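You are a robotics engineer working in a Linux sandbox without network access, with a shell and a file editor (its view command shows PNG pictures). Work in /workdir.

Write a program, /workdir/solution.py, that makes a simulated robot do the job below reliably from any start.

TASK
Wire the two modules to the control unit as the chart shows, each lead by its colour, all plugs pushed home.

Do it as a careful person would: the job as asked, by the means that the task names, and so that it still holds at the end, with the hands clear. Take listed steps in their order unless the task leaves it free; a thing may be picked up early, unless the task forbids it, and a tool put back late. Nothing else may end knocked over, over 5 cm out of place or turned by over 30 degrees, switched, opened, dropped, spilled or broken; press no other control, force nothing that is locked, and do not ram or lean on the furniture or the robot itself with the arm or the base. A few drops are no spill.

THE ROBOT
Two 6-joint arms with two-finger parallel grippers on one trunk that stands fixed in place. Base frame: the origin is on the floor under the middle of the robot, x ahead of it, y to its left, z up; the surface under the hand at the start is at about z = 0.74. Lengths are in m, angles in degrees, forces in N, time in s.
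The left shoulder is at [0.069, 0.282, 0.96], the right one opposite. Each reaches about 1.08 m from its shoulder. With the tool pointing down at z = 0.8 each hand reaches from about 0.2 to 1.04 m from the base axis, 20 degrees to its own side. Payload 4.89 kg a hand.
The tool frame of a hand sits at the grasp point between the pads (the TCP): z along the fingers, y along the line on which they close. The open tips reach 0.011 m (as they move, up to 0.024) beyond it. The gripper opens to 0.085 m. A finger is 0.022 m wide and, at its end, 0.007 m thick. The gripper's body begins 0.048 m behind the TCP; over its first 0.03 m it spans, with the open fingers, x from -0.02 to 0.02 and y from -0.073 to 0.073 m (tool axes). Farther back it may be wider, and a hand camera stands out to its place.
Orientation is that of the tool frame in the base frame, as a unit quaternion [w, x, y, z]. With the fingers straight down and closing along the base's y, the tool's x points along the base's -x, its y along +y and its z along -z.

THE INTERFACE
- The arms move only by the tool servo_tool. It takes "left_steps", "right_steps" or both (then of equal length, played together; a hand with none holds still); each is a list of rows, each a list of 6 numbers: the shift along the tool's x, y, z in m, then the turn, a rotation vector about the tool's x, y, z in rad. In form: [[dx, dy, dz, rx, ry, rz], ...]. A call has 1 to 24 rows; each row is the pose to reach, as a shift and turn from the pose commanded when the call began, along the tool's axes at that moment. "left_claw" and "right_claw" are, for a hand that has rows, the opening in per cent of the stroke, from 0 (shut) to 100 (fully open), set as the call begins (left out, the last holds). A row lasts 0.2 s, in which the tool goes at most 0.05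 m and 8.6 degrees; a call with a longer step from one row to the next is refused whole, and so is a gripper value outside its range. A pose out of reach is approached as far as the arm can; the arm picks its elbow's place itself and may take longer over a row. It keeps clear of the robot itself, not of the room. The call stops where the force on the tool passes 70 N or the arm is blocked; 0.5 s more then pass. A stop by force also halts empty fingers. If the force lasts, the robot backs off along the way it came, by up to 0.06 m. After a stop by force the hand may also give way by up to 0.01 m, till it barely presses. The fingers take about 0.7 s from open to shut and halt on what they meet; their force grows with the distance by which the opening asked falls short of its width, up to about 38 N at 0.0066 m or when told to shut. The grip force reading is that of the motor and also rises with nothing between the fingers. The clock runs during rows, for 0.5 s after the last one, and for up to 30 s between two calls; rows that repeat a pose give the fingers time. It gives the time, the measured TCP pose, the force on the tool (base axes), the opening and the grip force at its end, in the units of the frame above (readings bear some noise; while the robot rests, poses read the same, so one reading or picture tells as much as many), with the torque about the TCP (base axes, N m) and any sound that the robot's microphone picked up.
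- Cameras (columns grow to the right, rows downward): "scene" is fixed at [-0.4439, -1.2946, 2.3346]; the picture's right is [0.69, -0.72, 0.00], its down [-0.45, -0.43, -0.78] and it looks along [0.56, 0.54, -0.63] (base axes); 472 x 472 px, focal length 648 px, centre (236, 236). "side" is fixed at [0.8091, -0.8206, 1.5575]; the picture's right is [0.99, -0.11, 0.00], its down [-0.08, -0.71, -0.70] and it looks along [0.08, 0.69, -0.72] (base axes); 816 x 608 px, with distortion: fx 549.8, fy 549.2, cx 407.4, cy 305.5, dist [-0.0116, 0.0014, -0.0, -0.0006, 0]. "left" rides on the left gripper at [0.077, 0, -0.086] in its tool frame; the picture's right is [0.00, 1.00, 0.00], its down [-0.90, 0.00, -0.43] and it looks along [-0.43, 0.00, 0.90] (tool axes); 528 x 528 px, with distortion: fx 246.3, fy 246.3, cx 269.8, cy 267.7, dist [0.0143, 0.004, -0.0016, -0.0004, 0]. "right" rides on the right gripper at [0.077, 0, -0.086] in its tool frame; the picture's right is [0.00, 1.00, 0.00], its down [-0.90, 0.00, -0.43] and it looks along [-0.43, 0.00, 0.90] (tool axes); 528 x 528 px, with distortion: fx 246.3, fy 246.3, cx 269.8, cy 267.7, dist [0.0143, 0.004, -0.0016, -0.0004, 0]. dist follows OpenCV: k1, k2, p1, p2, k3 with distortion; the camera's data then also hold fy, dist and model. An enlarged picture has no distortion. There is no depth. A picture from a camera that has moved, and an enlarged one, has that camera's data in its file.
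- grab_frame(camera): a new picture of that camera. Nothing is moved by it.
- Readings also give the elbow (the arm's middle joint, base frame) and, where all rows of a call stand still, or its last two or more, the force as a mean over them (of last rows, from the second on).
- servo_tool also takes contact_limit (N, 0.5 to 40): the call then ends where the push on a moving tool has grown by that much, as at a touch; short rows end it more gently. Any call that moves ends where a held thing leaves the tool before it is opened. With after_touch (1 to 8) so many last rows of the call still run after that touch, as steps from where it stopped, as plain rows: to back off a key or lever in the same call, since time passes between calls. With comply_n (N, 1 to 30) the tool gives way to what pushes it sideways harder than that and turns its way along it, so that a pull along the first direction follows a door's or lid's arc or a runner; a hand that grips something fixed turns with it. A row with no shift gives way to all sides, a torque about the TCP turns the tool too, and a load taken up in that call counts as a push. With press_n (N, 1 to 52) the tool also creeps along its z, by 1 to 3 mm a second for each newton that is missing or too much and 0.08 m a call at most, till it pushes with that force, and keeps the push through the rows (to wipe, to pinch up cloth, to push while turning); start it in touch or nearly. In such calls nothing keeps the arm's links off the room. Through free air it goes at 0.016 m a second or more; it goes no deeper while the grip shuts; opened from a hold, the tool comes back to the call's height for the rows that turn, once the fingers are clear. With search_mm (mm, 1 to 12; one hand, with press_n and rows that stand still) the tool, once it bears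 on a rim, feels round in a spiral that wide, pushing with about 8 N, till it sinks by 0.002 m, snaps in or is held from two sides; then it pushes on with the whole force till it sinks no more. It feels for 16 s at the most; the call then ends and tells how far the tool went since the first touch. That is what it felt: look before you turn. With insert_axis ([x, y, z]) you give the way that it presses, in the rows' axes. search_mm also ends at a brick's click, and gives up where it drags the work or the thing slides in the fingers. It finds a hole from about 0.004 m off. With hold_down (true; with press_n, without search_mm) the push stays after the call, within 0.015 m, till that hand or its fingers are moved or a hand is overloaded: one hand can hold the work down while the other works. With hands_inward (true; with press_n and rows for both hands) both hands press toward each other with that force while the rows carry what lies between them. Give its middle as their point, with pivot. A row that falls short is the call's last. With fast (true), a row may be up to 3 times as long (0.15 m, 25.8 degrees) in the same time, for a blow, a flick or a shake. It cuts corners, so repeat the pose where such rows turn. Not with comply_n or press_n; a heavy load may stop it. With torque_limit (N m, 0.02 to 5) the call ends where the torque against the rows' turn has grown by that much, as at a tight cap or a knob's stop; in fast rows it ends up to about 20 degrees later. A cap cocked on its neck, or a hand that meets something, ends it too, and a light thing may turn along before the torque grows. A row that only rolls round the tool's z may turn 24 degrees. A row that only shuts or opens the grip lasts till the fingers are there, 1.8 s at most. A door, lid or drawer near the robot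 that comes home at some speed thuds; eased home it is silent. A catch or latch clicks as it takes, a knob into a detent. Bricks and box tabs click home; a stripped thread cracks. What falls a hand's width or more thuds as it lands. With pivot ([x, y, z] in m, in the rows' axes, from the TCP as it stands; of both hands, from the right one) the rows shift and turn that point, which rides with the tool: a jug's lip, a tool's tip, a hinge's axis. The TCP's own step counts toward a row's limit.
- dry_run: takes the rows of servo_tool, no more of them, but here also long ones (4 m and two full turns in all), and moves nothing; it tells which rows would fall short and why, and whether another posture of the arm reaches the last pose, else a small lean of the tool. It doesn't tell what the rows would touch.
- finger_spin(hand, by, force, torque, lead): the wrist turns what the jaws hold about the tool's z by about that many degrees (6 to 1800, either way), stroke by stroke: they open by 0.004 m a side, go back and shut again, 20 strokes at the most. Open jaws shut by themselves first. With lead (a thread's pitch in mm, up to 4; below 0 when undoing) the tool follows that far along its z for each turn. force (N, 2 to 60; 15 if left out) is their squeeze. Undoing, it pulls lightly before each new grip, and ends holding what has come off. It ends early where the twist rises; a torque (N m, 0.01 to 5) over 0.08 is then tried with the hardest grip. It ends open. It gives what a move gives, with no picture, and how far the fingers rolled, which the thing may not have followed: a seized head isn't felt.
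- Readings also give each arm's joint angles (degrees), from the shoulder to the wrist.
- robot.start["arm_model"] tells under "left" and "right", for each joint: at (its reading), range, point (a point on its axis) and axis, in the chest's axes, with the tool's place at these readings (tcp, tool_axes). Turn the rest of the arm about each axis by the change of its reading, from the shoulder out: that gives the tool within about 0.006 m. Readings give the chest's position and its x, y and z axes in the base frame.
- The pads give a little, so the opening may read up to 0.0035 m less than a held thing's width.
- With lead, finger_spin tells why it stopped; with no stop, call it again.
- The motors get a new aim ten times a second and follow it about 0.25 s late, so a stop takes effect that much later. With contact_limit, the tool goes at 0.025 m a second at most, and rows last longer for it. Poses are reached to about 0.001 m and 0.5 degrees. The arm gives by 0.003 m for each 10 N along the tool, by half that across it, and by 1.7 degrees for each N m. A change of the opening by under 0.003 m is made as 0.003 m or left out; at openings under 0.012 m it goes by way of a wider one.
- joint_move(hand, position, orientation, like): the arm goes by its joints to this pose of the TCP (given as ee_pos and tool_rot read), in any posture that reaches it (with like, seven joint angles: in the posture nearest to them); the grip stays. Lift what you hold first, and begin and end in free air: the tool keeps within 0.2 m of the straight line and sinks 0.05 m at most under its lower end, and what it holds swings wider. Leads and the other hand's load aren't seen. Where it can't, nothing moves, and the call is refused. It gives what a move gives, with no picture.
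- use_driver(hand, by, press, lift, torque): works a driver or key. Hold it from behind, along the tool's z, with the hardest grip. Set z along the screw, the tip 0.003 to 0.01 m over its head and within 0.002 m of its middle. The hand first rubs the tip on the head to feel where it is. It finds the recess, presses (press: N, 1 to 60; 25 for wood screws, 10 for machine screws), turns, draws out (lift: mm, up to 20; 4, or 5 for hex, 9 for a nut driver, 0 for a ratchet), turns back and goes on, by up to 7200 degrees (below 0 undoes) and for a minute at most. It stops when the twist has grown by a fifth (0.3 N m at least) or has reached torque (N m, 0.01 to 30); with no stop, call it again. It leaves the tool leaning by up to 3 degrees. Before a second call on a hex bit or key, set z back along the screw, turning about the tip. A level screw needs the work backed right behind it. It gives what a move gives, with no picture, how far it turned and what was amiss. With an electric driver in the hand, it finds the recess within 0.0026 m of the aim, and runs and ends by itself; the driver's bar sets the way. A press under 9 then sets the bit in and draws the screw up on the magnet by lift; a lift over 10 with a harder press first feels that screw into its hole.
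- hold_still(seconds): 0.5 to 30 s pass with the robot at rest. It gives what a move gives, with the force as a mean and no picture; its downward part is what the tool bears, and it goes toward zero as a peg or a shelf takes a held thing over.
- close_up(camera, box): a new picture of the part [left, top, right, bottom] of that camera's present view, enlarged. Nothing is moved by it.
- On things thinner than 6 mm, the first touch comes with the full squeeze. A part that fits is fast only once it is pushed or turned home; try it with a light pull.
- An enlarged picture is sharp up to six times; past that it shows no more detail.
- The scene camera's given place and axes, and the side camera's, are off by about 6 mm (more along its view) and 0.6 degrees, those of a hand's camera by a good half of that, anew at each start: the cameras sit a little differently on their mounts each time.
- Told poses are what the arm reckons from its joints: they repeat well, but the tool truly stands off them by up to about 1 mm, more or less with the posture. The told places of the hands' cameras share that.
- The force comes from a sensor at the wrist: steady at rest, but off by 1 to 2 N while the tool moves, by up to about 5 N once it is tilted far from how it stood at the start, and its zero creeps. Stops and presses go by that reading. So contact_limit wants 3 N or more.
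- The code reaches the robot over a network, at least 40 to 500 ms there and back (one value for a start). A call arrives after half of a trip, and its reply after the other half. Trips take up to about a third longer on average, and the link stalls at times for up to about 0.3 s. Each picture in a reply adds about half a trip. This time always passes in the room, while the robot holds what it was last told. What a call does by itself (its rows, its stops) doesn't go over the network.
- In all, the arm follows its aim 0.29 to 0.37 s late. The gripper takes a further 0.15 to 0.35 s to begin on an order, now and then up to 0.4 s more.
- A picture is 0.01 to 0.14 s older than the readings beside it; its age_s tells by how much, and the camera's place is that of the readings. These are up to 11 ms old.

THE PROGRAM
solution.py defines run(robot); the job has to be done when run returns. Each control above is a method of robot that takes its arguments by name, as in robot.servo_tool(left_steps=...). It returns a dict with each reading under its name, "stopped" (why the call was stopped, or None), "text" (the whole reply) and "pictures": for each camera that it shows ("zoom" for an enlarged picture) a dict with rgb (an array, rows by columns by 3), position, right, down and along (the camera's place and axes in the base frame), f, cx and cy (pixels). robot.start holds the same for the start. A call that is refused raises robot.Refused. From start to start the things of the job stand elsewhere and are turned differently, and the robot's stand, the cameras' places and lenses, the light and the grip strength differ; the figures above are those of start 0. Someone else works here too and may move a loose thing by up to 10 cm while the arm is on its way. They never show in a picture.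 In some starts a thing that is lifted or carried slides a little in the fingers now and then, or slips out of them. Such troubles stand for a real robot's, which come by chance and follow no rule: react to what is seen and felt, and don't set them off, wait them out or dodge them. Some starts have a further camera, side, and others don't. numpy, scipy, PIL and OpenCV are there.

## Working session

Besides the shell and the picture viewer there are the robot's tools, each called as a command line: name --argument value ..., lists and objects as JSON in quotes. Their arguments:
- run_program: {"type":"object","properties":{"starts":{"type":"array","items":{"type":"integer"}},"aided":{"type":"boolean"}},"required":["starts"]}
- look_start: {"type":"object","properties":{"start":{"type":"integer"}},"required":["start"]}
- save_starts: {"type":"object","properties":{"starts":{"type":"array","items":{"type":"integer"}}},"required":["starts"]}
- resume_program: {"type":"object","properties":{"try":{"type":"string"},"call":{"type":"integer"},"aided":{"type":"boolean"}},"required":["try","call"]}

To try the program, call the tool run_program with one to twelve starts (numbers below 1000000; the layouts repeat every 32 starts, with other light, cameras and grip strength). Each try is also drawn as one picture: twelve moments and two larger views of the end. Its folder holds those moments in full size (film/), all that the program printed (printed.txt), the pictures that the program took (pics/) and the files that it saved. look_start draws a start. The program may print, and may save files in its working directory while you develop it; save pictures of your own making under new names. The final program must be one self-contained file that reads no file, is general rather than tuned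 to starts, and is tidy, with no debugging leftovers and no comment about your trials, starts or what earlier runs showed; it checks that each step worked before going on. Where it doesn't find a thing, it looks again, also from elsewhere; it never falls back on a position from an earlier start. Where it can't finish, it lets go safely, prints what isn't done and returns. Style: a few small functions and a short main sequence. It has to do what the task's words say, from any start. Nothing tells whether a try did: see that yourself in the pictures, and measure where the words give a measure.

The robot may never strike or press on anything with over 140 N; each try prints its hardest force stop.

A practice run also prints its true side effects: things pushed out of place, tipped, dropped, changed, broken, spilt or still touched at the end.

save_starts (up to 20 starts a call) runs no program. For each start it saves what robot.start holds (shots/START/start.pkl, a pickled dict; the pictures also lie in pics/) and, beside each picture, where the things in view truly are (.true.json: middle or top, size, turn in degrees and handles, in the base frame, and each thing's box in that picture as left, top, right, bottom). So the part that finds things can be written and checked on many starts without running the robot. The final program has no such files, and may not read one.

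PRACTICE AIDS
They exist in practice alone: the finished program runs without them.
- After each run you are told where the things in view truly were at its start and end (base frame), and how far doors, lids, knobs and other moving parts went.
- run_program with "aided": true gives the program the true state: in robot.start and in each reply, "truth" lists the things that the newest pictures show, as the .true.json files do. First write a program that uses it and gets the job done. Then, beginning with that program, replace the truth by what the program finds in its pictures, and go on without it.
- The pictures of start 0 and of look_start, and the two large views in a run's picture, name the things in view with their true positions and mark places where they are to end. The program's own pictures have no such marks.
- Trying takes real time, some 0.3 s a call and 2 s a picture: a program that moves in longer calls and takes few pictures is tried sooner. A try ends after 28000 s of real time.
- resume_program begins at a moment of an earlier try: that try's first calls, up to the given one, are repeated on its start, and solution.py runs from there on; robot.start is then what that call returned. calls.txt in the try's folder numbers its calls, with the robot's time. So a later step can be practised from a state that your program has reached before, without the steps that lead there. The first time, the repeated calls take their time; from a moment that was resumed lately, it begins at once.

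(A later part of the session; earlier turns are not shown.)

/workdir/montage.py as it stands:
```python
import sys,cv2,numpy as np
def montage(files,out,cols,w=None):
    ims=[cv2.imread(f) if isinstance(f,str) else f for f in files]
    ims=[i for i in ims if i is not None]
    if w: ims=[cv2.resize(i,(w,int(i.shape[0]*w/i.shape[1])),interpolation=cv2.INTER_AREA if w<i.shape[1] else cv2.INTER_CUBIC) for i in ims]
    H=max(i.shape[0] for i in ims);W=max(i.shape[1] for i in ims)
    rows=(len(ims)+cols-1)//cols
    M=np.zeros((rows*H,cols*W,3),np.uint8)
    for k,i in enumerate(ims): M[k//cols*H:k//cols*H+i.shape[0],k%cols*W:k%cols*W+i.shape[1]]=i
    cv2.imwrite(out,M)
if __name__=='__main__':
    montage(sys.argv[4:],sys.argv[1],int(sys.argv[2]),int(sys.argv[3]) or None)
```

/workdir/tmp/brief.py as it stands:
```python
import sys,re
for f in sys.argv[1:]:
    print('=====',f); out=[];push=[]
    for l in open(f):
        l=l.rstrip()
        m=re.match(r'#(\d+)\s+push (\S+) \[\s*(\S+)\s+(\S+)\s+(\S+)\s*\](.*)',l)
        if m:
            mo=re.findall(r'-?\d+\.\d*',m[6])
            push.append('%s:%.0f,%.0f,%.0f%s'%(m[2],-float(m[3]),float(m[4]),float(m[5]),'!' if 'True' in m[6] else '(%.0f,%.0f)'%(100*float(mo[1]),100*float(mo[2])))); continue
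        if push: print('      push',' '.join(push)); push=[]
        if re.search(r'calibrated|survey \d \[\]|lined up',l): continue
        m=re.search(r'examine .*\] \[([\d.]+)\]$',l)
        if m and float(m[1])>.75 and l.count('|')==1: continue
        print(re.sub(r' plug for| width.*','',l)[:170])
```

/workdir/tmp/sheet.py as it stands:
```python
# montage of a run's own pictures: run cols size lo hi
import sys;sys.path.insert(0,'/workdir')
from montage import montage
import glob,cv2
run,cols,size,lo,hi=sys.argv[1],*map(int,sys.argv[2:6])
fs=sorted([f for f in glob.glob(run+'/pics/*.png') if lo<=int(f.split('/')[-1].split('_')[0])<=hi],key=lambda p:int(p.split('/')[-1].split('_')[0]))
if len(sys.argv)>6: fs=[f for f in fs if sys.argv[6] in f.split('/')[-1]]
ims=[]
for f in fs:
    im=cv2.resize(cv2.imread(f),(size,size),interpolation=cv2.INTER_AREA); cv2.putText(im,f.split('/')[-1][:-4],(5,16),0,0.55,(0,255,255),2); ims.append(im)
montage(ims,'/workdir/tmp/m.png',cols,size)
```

View /workdir/tmp/m1.png

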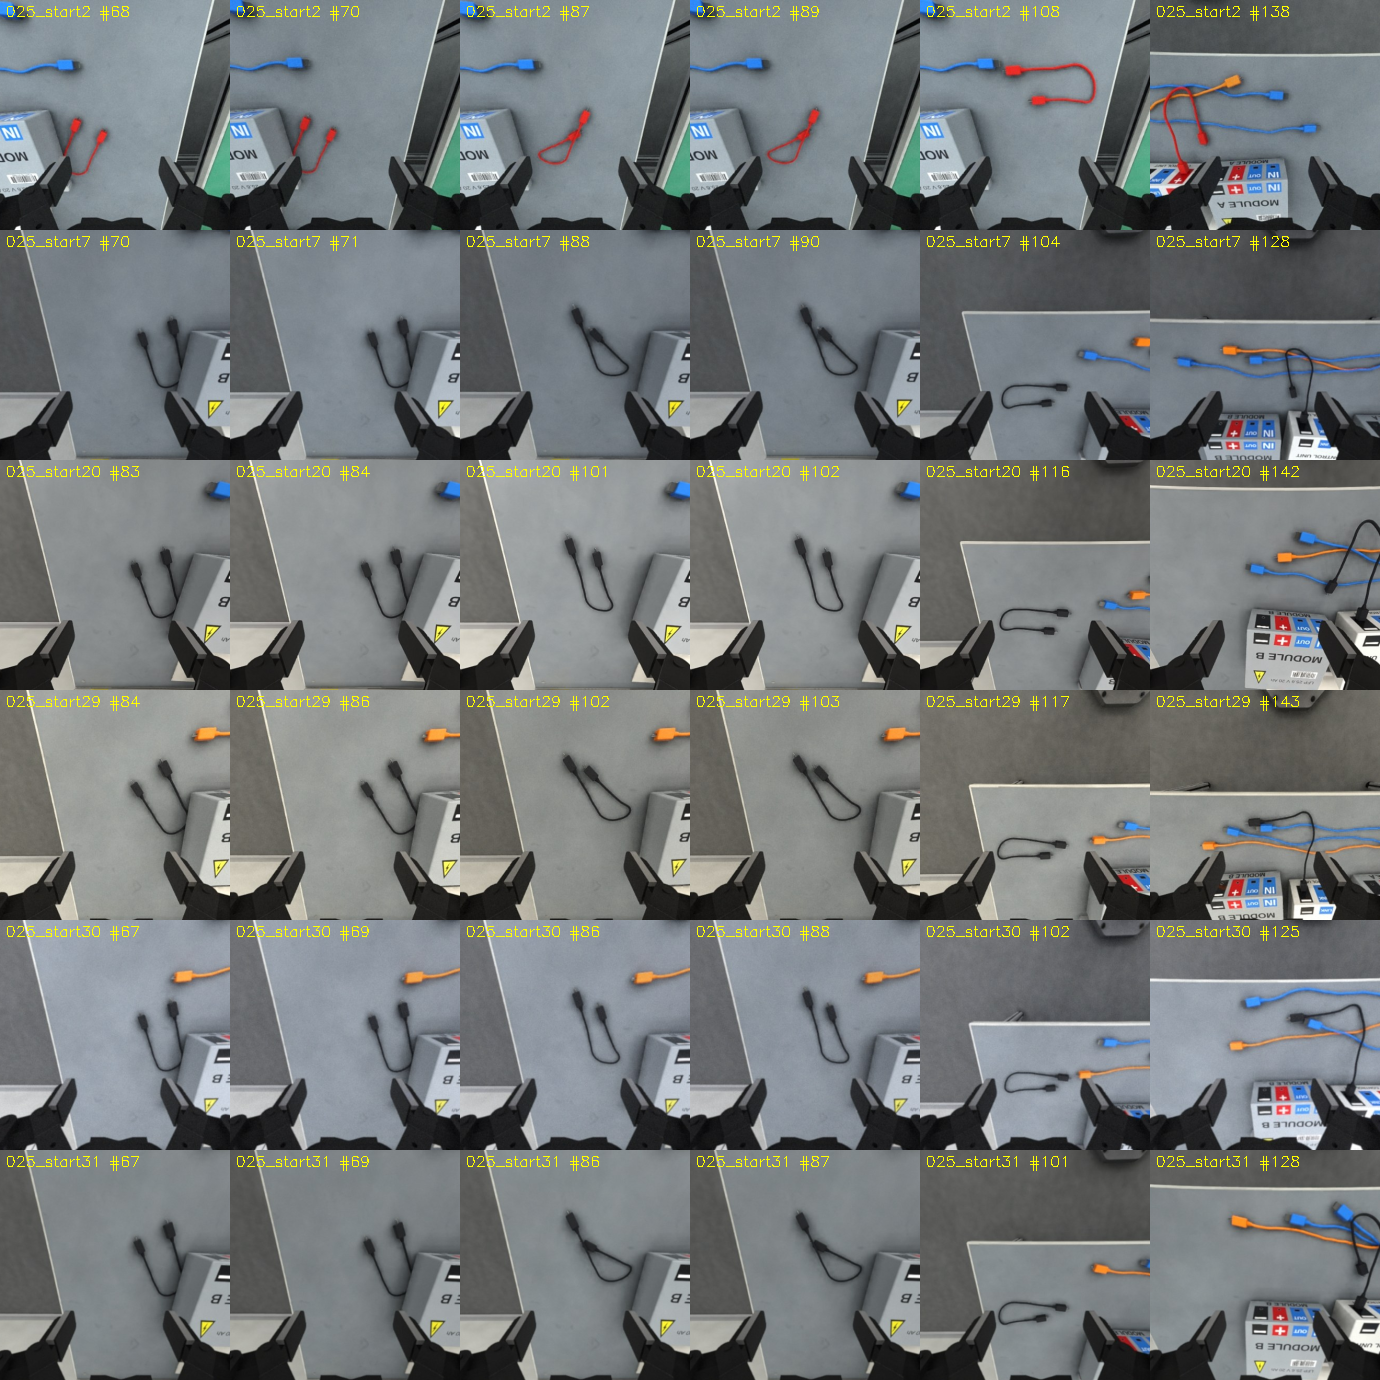

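View /workdir/tmp/m2.png

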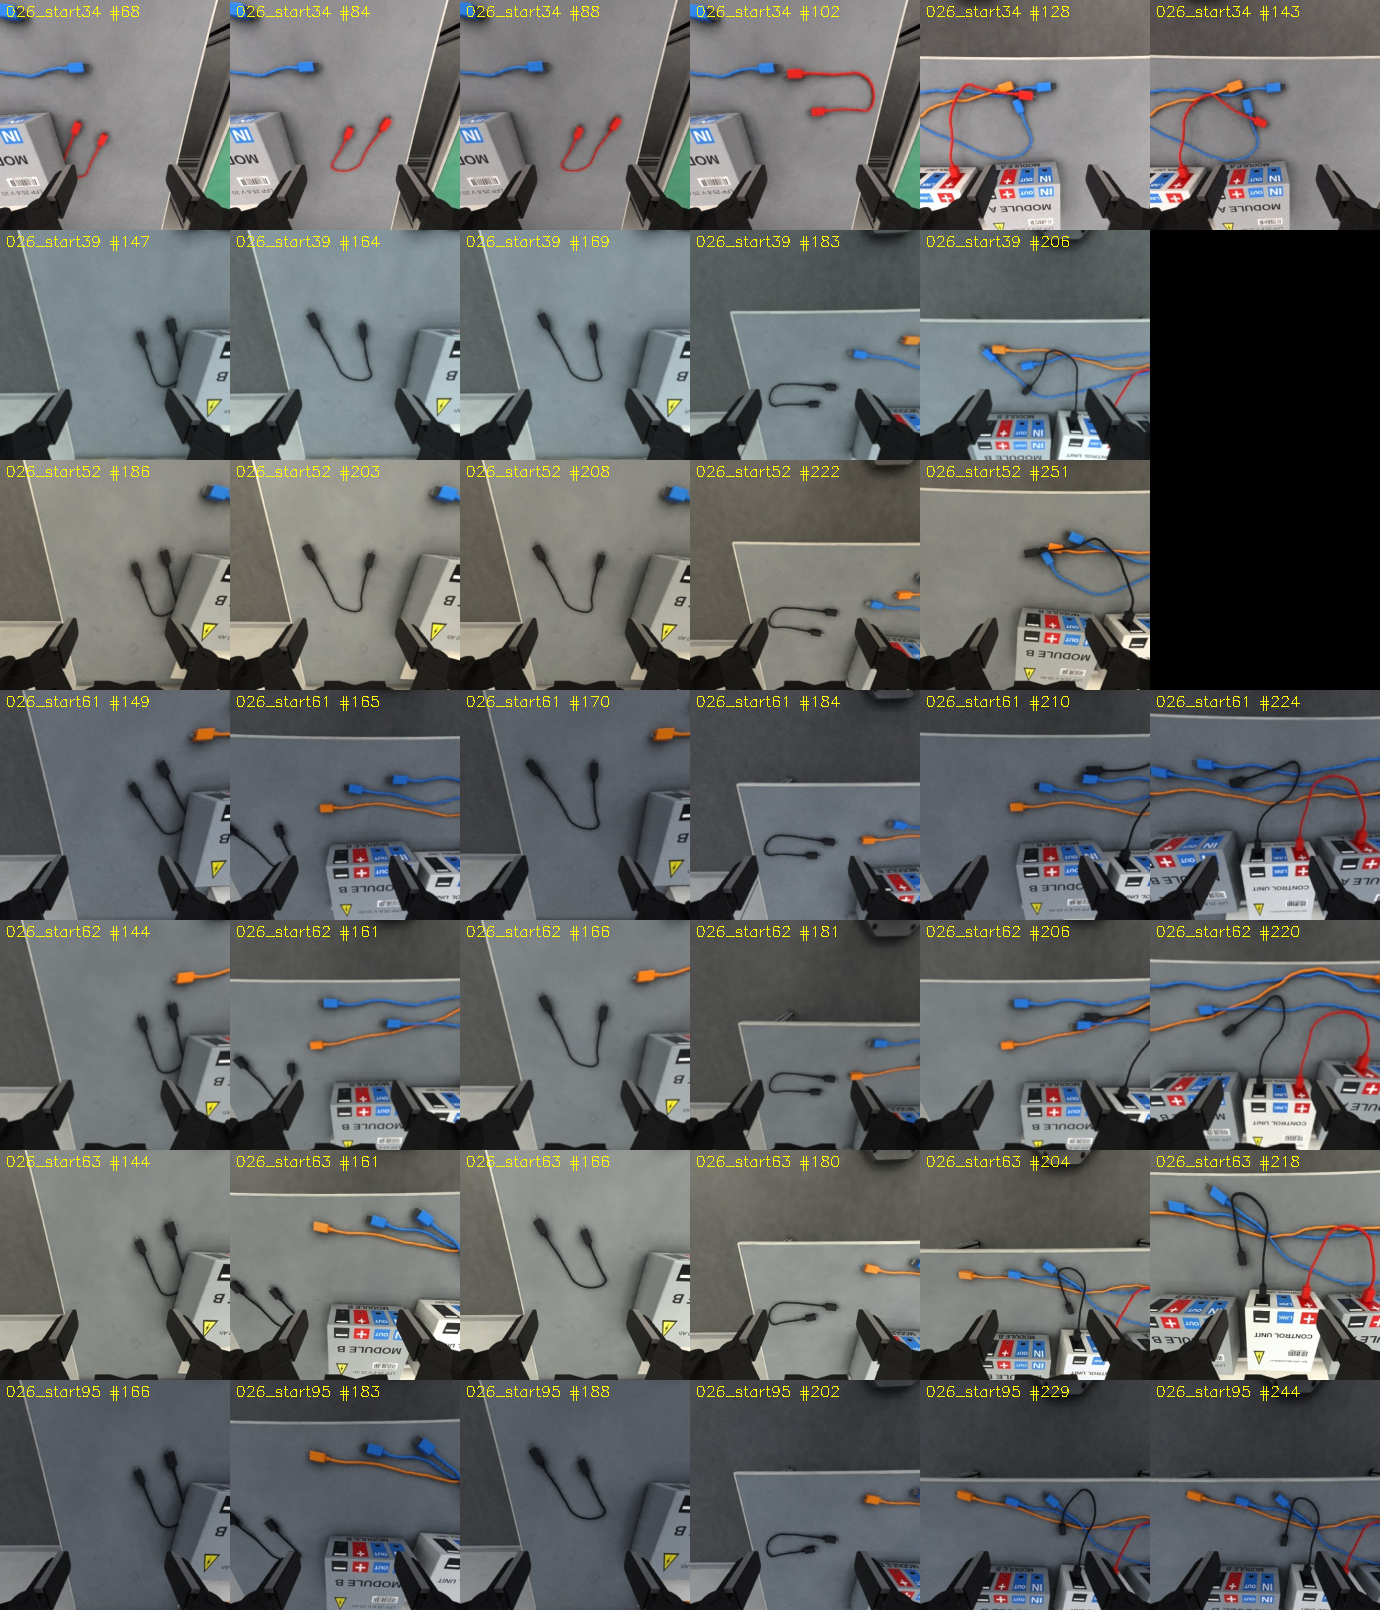

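```bash
cd /workdir && python3 tmp/brief.py runs/026_start52/log.txt | awk '/^#124 /,/^#186 /' | cut -c1-220; grep -n "^#1[3-5][0-9] " runs/026_start52/log.txt | cut -c1-200 | head -50; python3 tmp/sheet.py runs/026_start52 6 300 127 182
```

```text
#124   box unit [6.7 1.5 1.4|-1 0 0] 0.72
#124   is_home red unit + [0.3 -0.5 -0.5|1 1 -0] 0.93 true <-0.3 -2.5 -0.6 tilt 90>
#124 == connect red A + 0
#129   examine red A + [765.5 201.3 748.5|55 1 -6] [0.29] [762.7 199.3 752.4|58 -4 51] 0.71 <-1.0 -0.9 0.5 tilt 88>
#131   examine red A + [767.5 203.9 748.0|60 -1 -1] [0.21] [762.5 199.7 752.5|59 1 137] 0.91 <-1.2 0.6 1.3 tilt 88>
#133   gripped left 0.0189 off [-0.7 -0.1 -1.8|-0 -0 -0] [0.8 0.9 3.1] yaw 0 tilt 15 tips 8.9
#135   box A [0.2 0.9 0.9|0 0 0] 0.63
#138   hold [1.2 1.4 -0.2|-0 -0 -0] 0.25 [9.7 1.4 -7.9|0 -19 -1] 0.44 true <1.6 -1.3 -1.3 tilt 89>
#140   hold [0.6 0.1 -0.2|0 -0 -0] 0.31 [0.9 0.2 0.4|0 8 -1] 0.53 true <-5.6 -2.4 7.9 tilt 70>
#142   hold [-0.3 -0.2 1.0|0 0 -0] 0.56 true <-7.9 -3.1 7.1 tilt 78>
      push 3.9:-0,1,0(5,-4) 1.5:3,0,1(-12,2) 0.3:7,2,2(-1,-2) -0.3:15,2,3(-21,-6) -0.3:24,3,4(-28,-7) -0.3:30,3,5(-20,-8) -1.2:35,2,6(3,-9) -3.1:39,1,6(-15,-9) -6.2:36,0,5(-10,-7)
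#158   box A [1.9 -1.0 0.8|0 0 0] 0.69
#158   is_home red A + [-4.9 0.0 0.2|-0 -0 0] 0.07 true <-6.8 -10.5 -6.0 tilt 105>
#160   box A [0.2 0.1 1.0|-0 0 0] 0.64
#160   is_home red A + [-4.5 -0.1 0.0|0 -0 -0] 0.06 true <-6.9 -10.6 -6.2 tilt 105>
#162   box A [-0.4 0.2 0.7|-0 0 0] 0.63
#162   is_home red A + [-3.8 -2.0 -0.4|-2 -0 -1] 0.08 true <-6.5 -10.8 -5.9 tilt 105>
the red A + isn't in its socket
#162 == connect red A + 1
#165 make_ready red A + [849.4 176.4 748.0|16 0 0] turn 16
no hand could get at the red A +
#167 == connect red A + 2
#169 make_ready red A + [849.8 176.3 748.0|16 0 0] turn 16
no hand could get at the red A +
#171 == connect red A + 3
#173 make_ready red A + [852.4 177.1 748.0|18 0 0] turn 18
#178   pinched 0.0032 [0.2 0.3 0.1|0 0 0]
#181   draw_out red A + [794.1 169.2 740.0|14 0 0] [-0.062 -0.042] [0.786 0.142]
no hand could get at the red A +
#184 == choose_outer_plug black unit - 0
#186 == free_lead black unit - 0
55:#131   examine red plug for A + [767.5 203.9 748.0|60 -1 -1] [0.21] [762.5 199.7 752.5|59 1 137] 0.91 <-1.2 0.6 1.3 tilt 88>
56:#133   gripped left 0.0189 off [-0.7 -0.1 -1.8|-0 -0 -0] [0.8 0.9 3.1] yaw 0 tilt 15 tips 8.9
57:#135   box A [0.2 0.9 0.9|0 0 0] 0.63
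58:#138   hold [1.2 1.4 -0.2|-0 -0 -0] 0.25 [9.7 1.4 -7.9|0 -19 -1] 0.44 true <1.6 -1.3 -1.3 tilt 89> width 0.0179
59:#140   hold [0.6 0.1 -0.2|0 -0 -0] 0.31 [0.9 0.2 0.4|0 8 -1] 0.53 true <-5.6 -2.4 7.9 tilt 70> width 0.0179
60:#142   hold [-0.3 -0.2 1.0|0 0 -0] 0.56 true <-7.9 -3.1 7.1 tilt 78> width 0.0179
61:#146     push 3.9 [0.2 0.6 0.3] [-0.1   0.05 -0.04]
62:#147     push 1.5 [-2.8  0.1  0.9] [ 0.15 -0.12  0.02]
63:#148     push 0.3 [-7.1  2.4  2.1] [ 0.03 -0.01 -0.02]
64:#149     push -0.3 [-15.    2.1   2.8] [-0.   -0.21 -0.06]
65:#150     push -0.3 [-24.3   2.6   3.9] [ 0.03 -0.28 -0.07]
66:#151     push -0.3 [-30.3   2.9   4.7] [ 0.02 -0.2  -0.08]
67:#152     push -1.2 [-35.1   2.4   5.7] [-0.08  0.03 -0.09]
68:#153     push -3.1 [-38.7   1.4   5.8] [-0.08 -0.15 -0.09]
69:#154     push -6.2 [-36.2   0.    5.2] [-0.09 -0.1  -0.07]
70:#158   box A [1.9 -1.0 0.8|0 0 0] 0.69
71:#158   is_home red plug for A + [-4.9 0.0 0.2|-0 -0 0] 0.07 true <-6.8 -10.5 -6.0 tilt 105>
```

View /workdir/tmp/m.png

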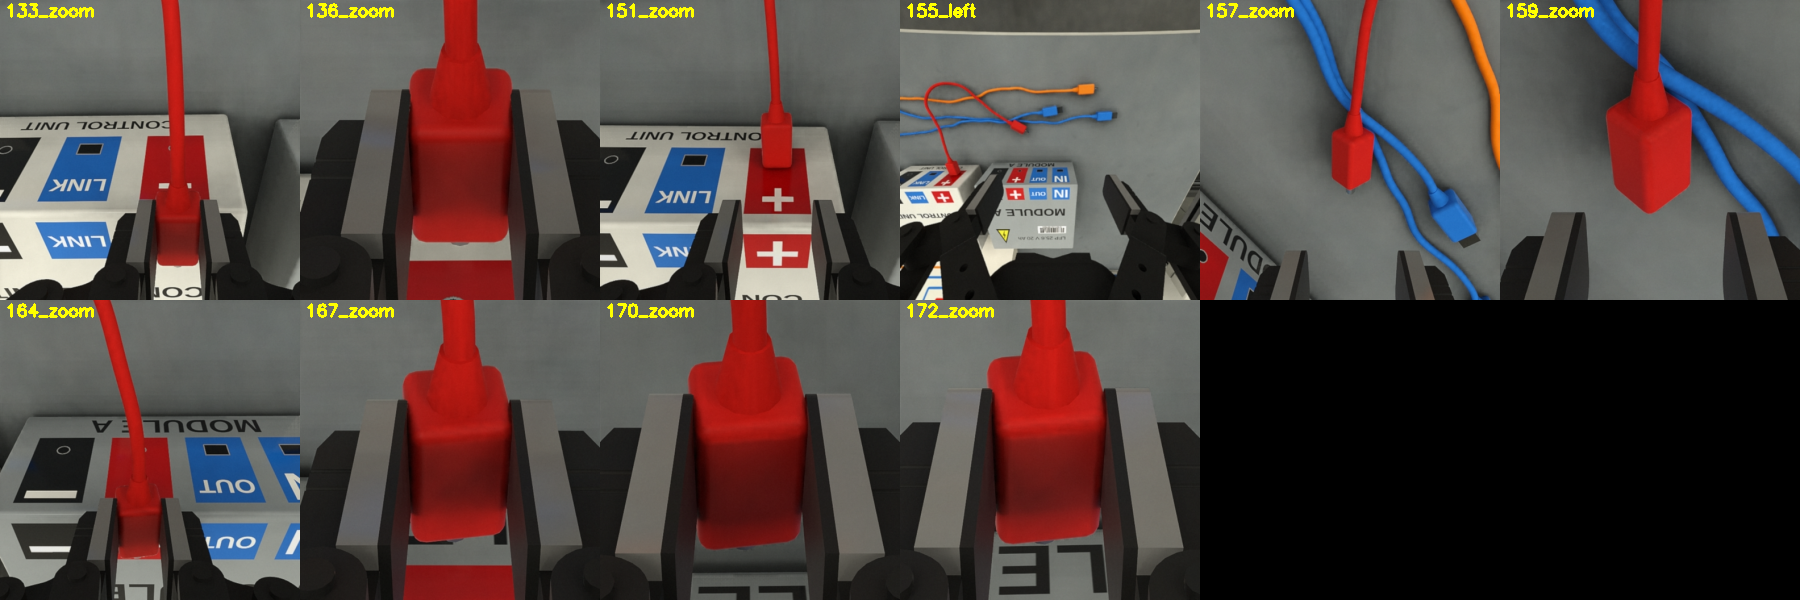

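```bash
cd /workdir && cat src/2_vision.py; cat src/dev.txt; cat tmp/off.py
```

```text
# ---------------------------------------------------------------- pictures

class View:
    """A picture of a hand camera. The mount error is how that camera sits off its told place."""

    def __init__(self, picture, mount_error, gripper=()):
        self.rgb = picture["rgb"].astype(np.float32)
        self.lens = picture
        self.mount_error = mount_error
        self.gripper = list(gripper)  # the corners of its parts
        self.told = pose(picture["position"])
        self.told[:3, :3] = np.column_stack([picture["right"], picture["down"], picture["along"]])

    @property
    def pose(self):
        return self.told @ twist(self.mount_error)

    def pixels(self, points, frame=None):
        """Where points fall in the picture; the frame takes them into the camera's."""
        seen = apply(inverse(self.pose) if frame is None else frame, points)
        x, y = np.moveaxis(seen[..., :2] / np.maximum(seen[..., 2:], 0.01), -1, 0)
        k1, k2, p1, p2, k3 = self.lens.get("dist", np.zeros(5))
        r2 = np.minimum(x * x + y * y, 3)
        stretch = 1 + r2 * (k1 + r2 * (k2 + r2 * k3))
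        u = x * stretch + 2 * p1 * x * y + p2 * (r2 + 2 * x * x)
        v = y * stretch + 2 * p2 * x * y + p1 * (r2 + 2 * y * y)
        return np.stack([self.lens["f"] * u + self.lens["cx"],
                         self.lens.get("fy", self.lens["f"]) * v + self.lens["cy"]], -1)

    def colours(self, pixels):
        """The colours at these pixels, NaN outside of the picture."""
        where = [pixels[..., 1] - 0.5, pixels[..., 0] - 0.5]
        return np.stack([map_coordinates(self.rgb[..., k], where, order=1, cval=np.nan) for k in range(3)], -1)

    def clear_of(self, things):
        """Which pixels show neither the gripper nor these things, each given by its corners."""
        clear = np.ones(self.rgb.shape[:2], np.uint8)
        for corners in self.gripper + things:
            cv2.fillConvexPoly(clear, cv2.convexHull(np.clip(self.pixels(corners), -9000, 9000).astype(np.int32)), 0)
        return clear

    def shows_lead(self, points, colours=("blue", "orange", "red")):
        """Which of these points appear in the colour of a lead."""
        seen = self.colours(self.pixels(points))
        return np.any([painted(seen, colour) for colour in colours], axis=0)

    def point_at(self, pixel, height):
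        """Where the line of sight through a pixel meets a level plane."""
        camera = self.pose
        ray = camera[:3, :3] @ [pixel[0] - self.lens["cx"], pixel[1] - self.lens["cy"], self.lens["f"]]
        return camera[:3, 3] + ray * (height - camera[2, 3]) / ray[2]


def strength(rgb, colour):
    """A channel in which that colour stands out from grey."""
    r, g, b = np.moveaxis(rgb, -1, 0)
    return {"blue": b - r, "red": r - g, "orange": r - b, "black": -(r + g + b) / 3}[colour]


def painted(rgb, colour, grey=150):
    """Which pixels have that colour; black is judged against the brightness of grey."""
    r, g, b = np.moveaxis(rgb, -1, 0)
    return {"blue": (b - r > 0.4 * b + 8) & (b > g),
            "red": (r - g > 0.45 * r + 8) & (g - b < 0.13 * r + 4),
            "orange": (r - b > 0.45 * r + 8) & (g - b > 0.17 * r + 4) & (g < 0.83 * r),
            "black": rgb.max(-1) < 0.48 * grey}[colour]


# ---------------------------------------------------------------- fitting outlines to pictures

def find_edges(view, frame, outline, reach):
    """Looks across an outline for the edges of its paint.

    An outline holds points, their tangents, their outward directions and their colours.
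    Returns the points whose edge was seen, the edges' pixels, their normals and the metres per pixel.
    """
    points, tangents, outwards, colours = outline
    pixels = view.pixels(points, frame)
    along = view.pixels(points + 1e-4 * tangents, frame) - pixels
    normals = unit(along[:, ::-1] * [1, -1] + 1e-9)
    normals *= np.sign(((view.pixels(points + 1e-4 * outwards, frame) - pixels) * normals).sum(1))[:, None]
    scale = max(apply(frame, points)[:, 2].mean(), 0.05) / view.lens["f"]
    steps = np.arange(-reach / scale - 4, reach / scale + 4, 0.5)
    profiles = view.colours(pixels[:, None] + steps[:, None] * normals[:, None])
    found, offsets = np.zeros(len(points), bool), np.zeros(len(points))
    for colour in set(colours):
        rows = np.flatnonzero(colours == colour)
        level = strength(profiles[rows], colour)
        inside, outside = profiles[rows, :-10], profiles[rows, 10:]
        drop = np.nan_to_num(level[:, :-10] - level[:, 10:])
        drop *= painted(inside, colour, 1.4 * outside.mean(-1))
        best = (drop * (1 - 0.4 * np.abs(steps[5:-5] / steps[0]))).argmax(1)
        window = best[:, None] + np.arange(11)
        slopes = np.clip(-np.diff(np.nan_to_num(np.take_along_axis(level, window, 1))), 1e-3, None) ** 2
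        offsets[rows] = (slopes * (steps[window[:, :-1]] + 0.25)).sum(1) / slopes.sum(1)
        found[rows] = drop[np.arange(len(rows)), best] > (18 if colour == "black" else 30)
    return points[found], (pixels + offsets[:, None] * normals)[found], normals[found], scale


def fit(sights, spread, reaches, starts=None):
    """Adjusts values, about zero within their spread, till the outlines lie on their edges.

    A sight is a view, a function from the values to the thing's pose in that camera's frame
    and a function from that pose to the thing's outline. Starts are poses at which the edges are sought first.
    Returns the values and, for each sight, the share of the outline that matches.
    """
    def misses(values):
        return [((view.pixels(points, frame(values)) - pixels) * normals).sum(1) * scale
                for (view, frame, _), (points, pixels, normals, scale) in zip(sights, edges)]

    def residuals(scaled):
        off = np.concatenate(misses(scaled * spread)) / (reach / 6)
        return np.r_[off if starts else np.sign(off) * np.sqrt(np.log1p(off ** 2)), scaled]

    scaled = np.zeros(len(spread))
    for reach in reaches:
        frames = starts or [frame(scaled * spread) for _, frame, _ in sights]
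        outlines = [outline(frame) for (_, _, outline), frame in zip(sights, frames)]
        edges = [find_edges(sight[0], frame, outline, reach) for sight, frame, outline in zip(sights, frames, outlines)]
        scaled, starts = least_squares(residuals, scaled, method="lm", max_nfev=6 * len(spread) + 6).x, None
    shares = [(np.abs(off) < max(0.0002, 0.7 * edge[3])).sum() / len(outline[0])
              for off, edge, outline in zip(misses(scaled * spread), edges, outlines)]
    return scaled * spread, shares


# ---------------------------------------------------------------- boxes

def label_outline(name):
    """The outline of the socket labels on a box's face and top."""
    rows = []
    for (y, colour), (middle, across, up) in product(LABELS[name].values(), (FRONT_LABEL, TOP_LABEL)):
        for out, along in ((across, up), (-across, up), (up, across), (-up, across)):
            rows += [(middle + [0, y, 0] + out + t * along, unit(along), unit(out), colour)
                     for t in np.linspace(-0.85, 0.85, 9)]
    return tuple(np.array(column) for column in zip(*rows))


def box_guesses(view, name):
    """Poses of a box that would explain a red patch in the picture, the best first."""
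    points, _, outwards, colours = label_outline(name)
    count, _, stats, middles = cv2.connectedComponentsWithStats(painted(view.rgb, "red").astype(np.uint8))
    guesses = []
    for patch in np.flatnonzero(stats[1:count, cv2.CC_STAT_AREA] > 120) + 1:
        for label, yaw, dy in product((FRONT_LABEL, TOP_LABEL), range(-30, 31, 5), (-0.004, 0, 0.004)):
            middle = view.point_at(middles[patch], BENCH + label[0, 2])
            box = pose(middle, yaw) @ pose(-label[0] - [0, LABELS[name]["+"][0] + dy, 0])
            inside, outside = (view.colours(view.pixels(apply(box, points + d * outwards))) for d in (-0.004, 0.004))
            score = sum((painted(inside, c) & ~painted(outside, c))[colours == c].sum() for c in set(colours))
            guesses.append((score, box))
    return [box for _, box in sorted(guesses, key=lambda guess: -guess[0])]


def fit_box(view, name, guess, reaches=(0.005, 0.003, 0.0015, 0.001)):
    """A box's pose as that view shows it, and how well it matches."""
    def moved(values):
        return guess @ twist(np.r_[values[:3], 0, 0, values[3]])

    outline, to_camera = label_outline(name), inverse(view.pose)
    sight = (view, lambda values: to_camera @ moved(values), lambda _: outline)
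    values, shares = fit([sight], np.array([0.01, 0.01, 0.001, 0.05]), reaches)
    return moved(values), shares[0]


def calibrate(boxes, sightings, mount_errors):
    """Refines the boxes' poses and the cameras' mount errors, in place; tells how well each sighting matches.

    A sighting is a view, a box's name and the pose that this view alone gives for it.
    """
    def box(values, name):
        x, y, yaw = values[12:].reshape(-1, 3)[list(boxes).index(name)]
        return placed(boxes[name], [*boxes[name][:2, 3], BENCH]) @ twist([x, y, 0, 0, 0, yaw])

    def sight(view, name):
        start = 0 if view.mount_error is mount_errors[0] else 6
        outline = label_outline(name)
        return view, lambda values: inverse(view.told @ twist(values[start:start + 6])) @ box(values, name), \
            lambda _: outline

    sights = [sight(view, name) for view, name, _ in sightings]
    spread = np.r_[([0.004] * 3 + [0.007] * 3) * 2, [0.01, 0.01, 0.05] * len(boxes)]
    starts = [inverse(view.pose) @ seen for view, _, seen in sightings]
    values, shares = fit(sights, spread, (0.003, 0.003, 0.0015, 0.0015), starts)
    boxes.update({name: box(values, name) for name in boxes})
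    mount_errors[0][:], mount_errors[1][:] = values[:6], values[6:12]
    return shares


# ---------------------------------------------------------------- plugs

# How far a plug may be off a guess, in its own frame: shifts, then roll, pitch and yaw.
LYING = (0.004, 0.004, 0.0007, 0.03, 0.03, 0.2)
ANYHOW = (0.004, 0.004, 0.004, 0.2, 0.2, 0.2)
HELD = (0.002, 0.001, 0.002, 0.008, 0.008, 0.008)
SLIPPED = (0.004, 0.001, 0.004, 0.008, 0.1, 0.008)
SEATED = (0.004, 0.0005, 0.0005, 0.02, 0.02, 0.02)


def plug_outline(frame, colour, body=BODY, held=False):
    """The silhouette of a plug's body and boot; the frame is its pose in the camera's.

    The long sides of a held plug lie in the shade of the pads and are left out.
    """
    eye, core, axes, rows = inverse(frame)[:3, 3], body - ROUNDING, np.eye(3), []
    for axis, first, second in product(range(held, 3), (-1, 1), (-1, 1)):
        faces = np.array([first * axes[(axis + 1) % 3], second * axes[(axis + 2) % 3]])
        corner = faces.sum(0) * core
        if np.prod(faces @ (eye - corner) + 1e-9) < 0:
            out = unit(np.cross(axes[axis], eye - corner))
            out *= np.sign(out @ faces.sum(0))
            near_end = corner[0] * eye[0] > core[0] ** 2
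            hidden = 0 if not near_end else 0.6 if corner[0] < 0 else 0.9  # behind the boot or the nose
            rows += [(corner + t * core * axes[axis] + ROUNDING * out, axes[axis], out, colour)
                     for t in np.linspace(-0.95, 0.95, 12) if abs(t) > hidden]
    for side, t in product((-1, 1), (0.35, 0.55, 0.75)):
        x, radius = BOOT[0] + t * (BOOT[1] - BOOT[0])
        out = side * unit(np.cross(axes[0], eye))
        rows.append((x * axes[0] + radius * out, axes[0], out, colour))
    return tuple(np.array(column) for column in zip(*rows))


def fit_plug(view, colour, guess, spread, body=BODY, held=False):
    """A plug's pose as that view shows it, and how well it matches."""
    seen = inverse(view.pose) @ guess
    sight = (view, lambda values: seen @ twist(values), lambda frame: plug_outline(frame, colour, body, held))
    values, shares = fit([sight], np.array(spread), (0.004, 0.002, 0.001, 0.0006))
    return guess @ twist(values), shares[0]


def best_of(fits):
    return max(fits, key=lambda result: result[1], default=(None, 0))


def plug_guess(view, mask, colour, middle):
    """The flat-lying plug near that point which explains a mask best."""
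    def inked(points):
        u, v = np.moveaxis(np.clip(view.pixels(points), 0, len(mask) - 1).astype(int), -1, 0)
        return mask[v, u].mean(-1)

    shifts = grid(*[(-0.005, -0.0025, 0, 0.0025, 0.005)] * 2, [0])[:, None]
    tail, nose = grid(np.linspace(-0.034, -0.018, 6), [0], [0]), grid([0.023, 0.028], [-0.003, 0.003], [0])
    best = (-np.inf, None)
    for yaw in range(0, 360, 10):
        plug = pose(middle, yaw)
        points, _, outwards, _ = plug_outline(inverse(view.pose) @ plug, colour)
        inside, outside, on_tail, on_nose = (inked(apply(plug, part) + shifts) for part in
                                             (points - 0.002 * outwards, points + 0.002 * outwards, tail, nose))
        scores = inside - outside + 0.4 * on_tail - 0.2 * on_nose
        if scores.max() > best[0]:
            best = scores.max(), placed(plug, middle + shifts[scores.argmax(), 0])
    return best


def level_plane(area, height):
    """Points a millimetre apart over an area (x and y ranges)."""
    xs, ys = (np.arange(low, high, 0.001) for low, high in area)
    return np.stack(np.meshgrid(xs, ys, [height], indexing="ij"), -1)[:, :, 0]


def spot_plugs(view, colour, area, hidden):
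    """The plugs of a colour that lie in an area (x and y ranges), each with how well it matches.

    Hidden lists the corners of things that are to be left out.
    """
    plane = level_plane(area, BENCH + BODY[2])
    if min(plane.shape[:2]) < 20:
        return []
    clear, pixels = view.clear_of(hidden), (view.pixels(plane) - 0.5).astype(np.float32)
    on_bench = cv2.remap(clear, pixels, None, cv2.INTER_NEAREST) > 0
    if not on_bench.any():
        return []
    grey = np.median(cv2.remap(view.rgb, pixels, None, cv2.INTER_NEAREST)[on_bench])
    mask = (painted(view.rgb, colour, grey) * clear).astype(np.float32)
    own = (cv2.remap(mask, pixels, None, cv2.INTER_LINEAR) > 0.4).astype(np.uint8)
    others = view.shows_lead(plane, {"blue", "orange", "red"} - {colour}).astype(np.uint8)
    covered = cv2.morphologyEx(own, cv2.MORPH_CLOSE, np.ones((10, 10))) & cv2.dilate(others, np.ones((5, 5)))
    from_above = np.pad(own | covered, 1)
    thickness = cv2.GaussianBlur(cv2.distanceTransform(from_above, cv2.DIST_L2, 5)[1:-1, 1:-1], (0, 0), 2)
    plugs = []
    for _ in range(12):
        row, column = np.unravel_index(thickness.argmax(), thickness.shape)
        if thickness[row, column] < 5:
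            break
        cv2.circle(thickness, (int(column), int(row)), 17 + int(thickness[row, column]) // 2, 0, -1)
        score, guess = plug_guess(view, mask, colour, plane[row, column])
        if score > 0.55:
            plug, share = fit_plug(view, colour, guess, LYING)
            if share > 0.4 and all(apart(plug, other) > 0.014 for other, _ in plugs):
                plugs.append((plug, share))
    return plugs


def spot_cables(view, points, hidden):
    """For each colour, which of these points show it. Hidden lists the corners of things to be left out."""
    pixels = view.pixels(points)
    seen, (u, v) = view.colours(pixels), np.clip(pixels, 0, len(view.rgb) - 1).astype(int).T
    clear = view.clear_of(hidden)[v, u] > 0
    grey = 0.75 * np.nanmedian(seen[clear]) if clear.any() else 0
    return {colour: painted(seen, colour, grey) & clear for colour in NOSE}


def trace_cable(plug, own, cables):
    """Places (x, y) a centimetre apart along a lead, from its plug on.

    Own and cables are the places that show its colour and any colour: it may run under other leads.
    """
    own, cables = KDTree(own), KDTree(cables)
    path, course = list(apply(plug, grid((0, -0.01, -0.02), [0], [0]))[:, :2]), heading(plug) + 180
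    turns = np.arange(-28, 29, 4)
    while len(path) < 30:
        rays = path[-1] + directions(course + turns)[:, None] * np.linspace(0.003, 0.024, 12)[:, None]
        on_own, on_any = (np.exp(-(tree.query(rays)[0] / 0.002) ** 2).mean(1) for tree in (own, cables))
        scores = on_own + 0.5 * on_any - 0.003 * np.abs(turns)
        if scores.max() < 0.3:
            break
        course += turns[scores.argmax()]
        path.append(path[-1] + 0.01 * directions(course))


def spot_overhang(view, colour, edge, y):
    """Where a lead leaves the bench without coming back: a pose on it that heads outward, or None."""
    plane = level_plane(((edge - 0.15, edge + 0.05), (y - 0.25, y + 0.25)), BENCH + CABLE / 2)
    mask = cv2.morphologyEx(view.shows_lead(plane, [colour]).astype(np.uint8), cv2.MORPH_CLOSE, np.ones((5, 5)))
    count, parts = cv2.connectedComponents(mask[:175])
    for part in range(1, count):
        own = parts == part
        crossings = cv2.connectedComponents(own[-1:].astype(np.uint8))[0] - 1
        if crossings == 1 and own[:145].any() and not own[:, [0, -1]].any():
            point = plane[174][own[-1]].mean(0)
            near = plane[(mask > 0) & (np.linalg.norm(plane - point, axis=-1) < 0.02)] - point
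            along = np.linalg.svd(near, full_matrices=False)[2][0]
            return pose(point, bearings(along * -np.sign(along[0])))
    return None




# ---- development aids
import time, collections
DEV = {"calls": 0, "time": collections.Counter(), "sim": 0, "pic": ""}


def show(frame):
    e = Rotation.from_matrix(frame[:3, :3]).as_euler("ZYX", degrees=True)
    return "[%.1f %.1f %.1f|%.0f %.0f %.0f]" % (*(frame[:3, 3] * 1000), *e)


def note(*items):
    import re
    print("#%d" % DEV["calls"], re.sub(r"np\.float64\(([^)]*)\)", r"\1", " ".join(str(i) for i in items)).replace("'", ""), flush=True)


def truth(frame):
    things = [t for t in DEV.get("truth") or [] if "plug" in t["name"]]
    if not things:
        return ""
    t = min(things, key=lambda t: np.linalg.norm(t["centre"] - frame[:3, 3]))
    centre = apply(inverse(frame), t["centre"]) - [0.0015 * ("blue" in t["name"]), 0, 0]
    return "<%.1f %.1f %.1f tilt %s>" % (*(centre * 1000), t.get("tilt"))


def keep(name, *things):
    import os, pickle
    os.makedirs("kept", exist_ok=True)
    plain = [dict(lens=t.lens, error=t.mount_error.copy(), gripper=t.gripper) if isinstance(t, View) else t for t in things]
    pickle.dump((plain, DEV.get("truth")), open("kept/%s_%03d.pkl" % (name, DEV["calls"]), "wb"))


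class Spy:
    def __init__(self, robot):
        self.robot, self.start, self.Refused = robot, robot.start, robot.Refused

    def __getattr__(self, name):
        def call(**kw):
            DEV["calls"] += 1
            if DEV["calls"] > 700:
                raise SystemError("too many calls")
            t = time.time()
            reply = getattr(self.robot, name)(**kw)
            DEV["time"][name] += round(time.time() - t, 1)
            if reply.get("truth"):
                DEV["truth"] = reply["truth"]["things"] if isinstance(reply["truth"], dict) else reply["truth"]
            if "heard" in reply["text"] and "snap" not in reply["text"]:
                note("   HEARD", reply["text"][reply["text"].index("heard"):][:60].replace("\n", " "))
            if name in ("grab_frame", "close_up"):
                import os
                from PIL import Image
                os.makedirs("calls", exist_ok=True)
                for picture in reply["pictures"].values():
                    Image.fromarray(picture["rgb"]).save("calls/%03d.jpg" % DEV["calls"], quality=88)
            return reply
        return call


real_run = run


def run(robot):
    import builtins, io, contextlib, traceback, warnings
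    warnings.simplefilter("ignore")
    t = time.time()
    with open("log.txt", "w", buffering=1) as f, contextlib.redirect_stdout(f):
        try:
            real_run(Spy(robot))
        except Exception:
            traceback.print_exc(file=f)
        note("real time", time.strftime("%H:%M:%S", time.gmtime(t)), round(time.time() - t), {k: round(v) for k, v in DEV["time"].items()})
    lines = open("log.txt").read().split("\n")
    print("\n".join([l[:150] for l in lines if l and not l.startswith("#")][-6:]), lines[-2])
# offline bench for a run without log
import sys,json,glob,pickle,os;sys.path.insert(0,'/workdir')
from solution import *
import solution
from PIL import Image
def pics(run): return sorted([p for p in glob.glob(run+'/pics/*.png') if '/000_' not in p],key=lambda p:int(p.split('/')[-1].split('_')[0]))
def lens(f):
    d=json.load(open(f[:-4]+'.json')); d['rgb']=np.array(Image.open(f).convert('RGB')); return d
def setup(run):
    if os.path.exists(run+'/off.pkl'): boxes,errs=pickle.load(open(run+'/off.pkl','rb'))
    else:
        ps=pics(run); errs=[np.zeros(6),np.zeros(6)]; boxes={}; s=[]
        for k,mod in enumerate('AB'):
            v=View(lens(ps[5*k]),errs[k])
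            if k==0: boxes['unit']=search_box(boxes,v,'unit')
            boxes[mod]=search_box(boxes,v,mod)
            for j,name in enumerate((mod,mod,mod,'unit')):
                v=View(lens(ps[5*k+1+j]),errs[k]); b=search_box(boxes,v,name)
                if b is not None: boxes[name]=b; s.append((v,name,b))
        print(np.round(calibrate(boxes,s,errs),2)); pickle.dump((boxes,errs),open(run+'/off.pkl','wb'))
    class R: start=pickle.load(open(sorted(glob.glob('/workdir/shots/*/start.pkl'))[0],'rb'))
    b=Bench(R); b.boxes.update(boxes); b.edge=0.6
    for h,e in zip(b.hands.values(),errs): h.mount_error[:]=e
    def view(n,side=None):
        f=[p for p in pics(run) if int(p.split('/')[-1].split('_')[0])==n][0]; d=lens(f)
        side=side or (LEFT if 'left' in f or ('zoom' in f and d['position'][1]>b.middle) else RIGHT)
        h=b.hands[side]; v=View(d,h.mount_error); tool=v.told@inverse(h.mount)
        if 'zoom' not in f: v.gripper=[apply(tool,p) for p in gripper_parts(STROKE)]
        return v
    return b,view
```

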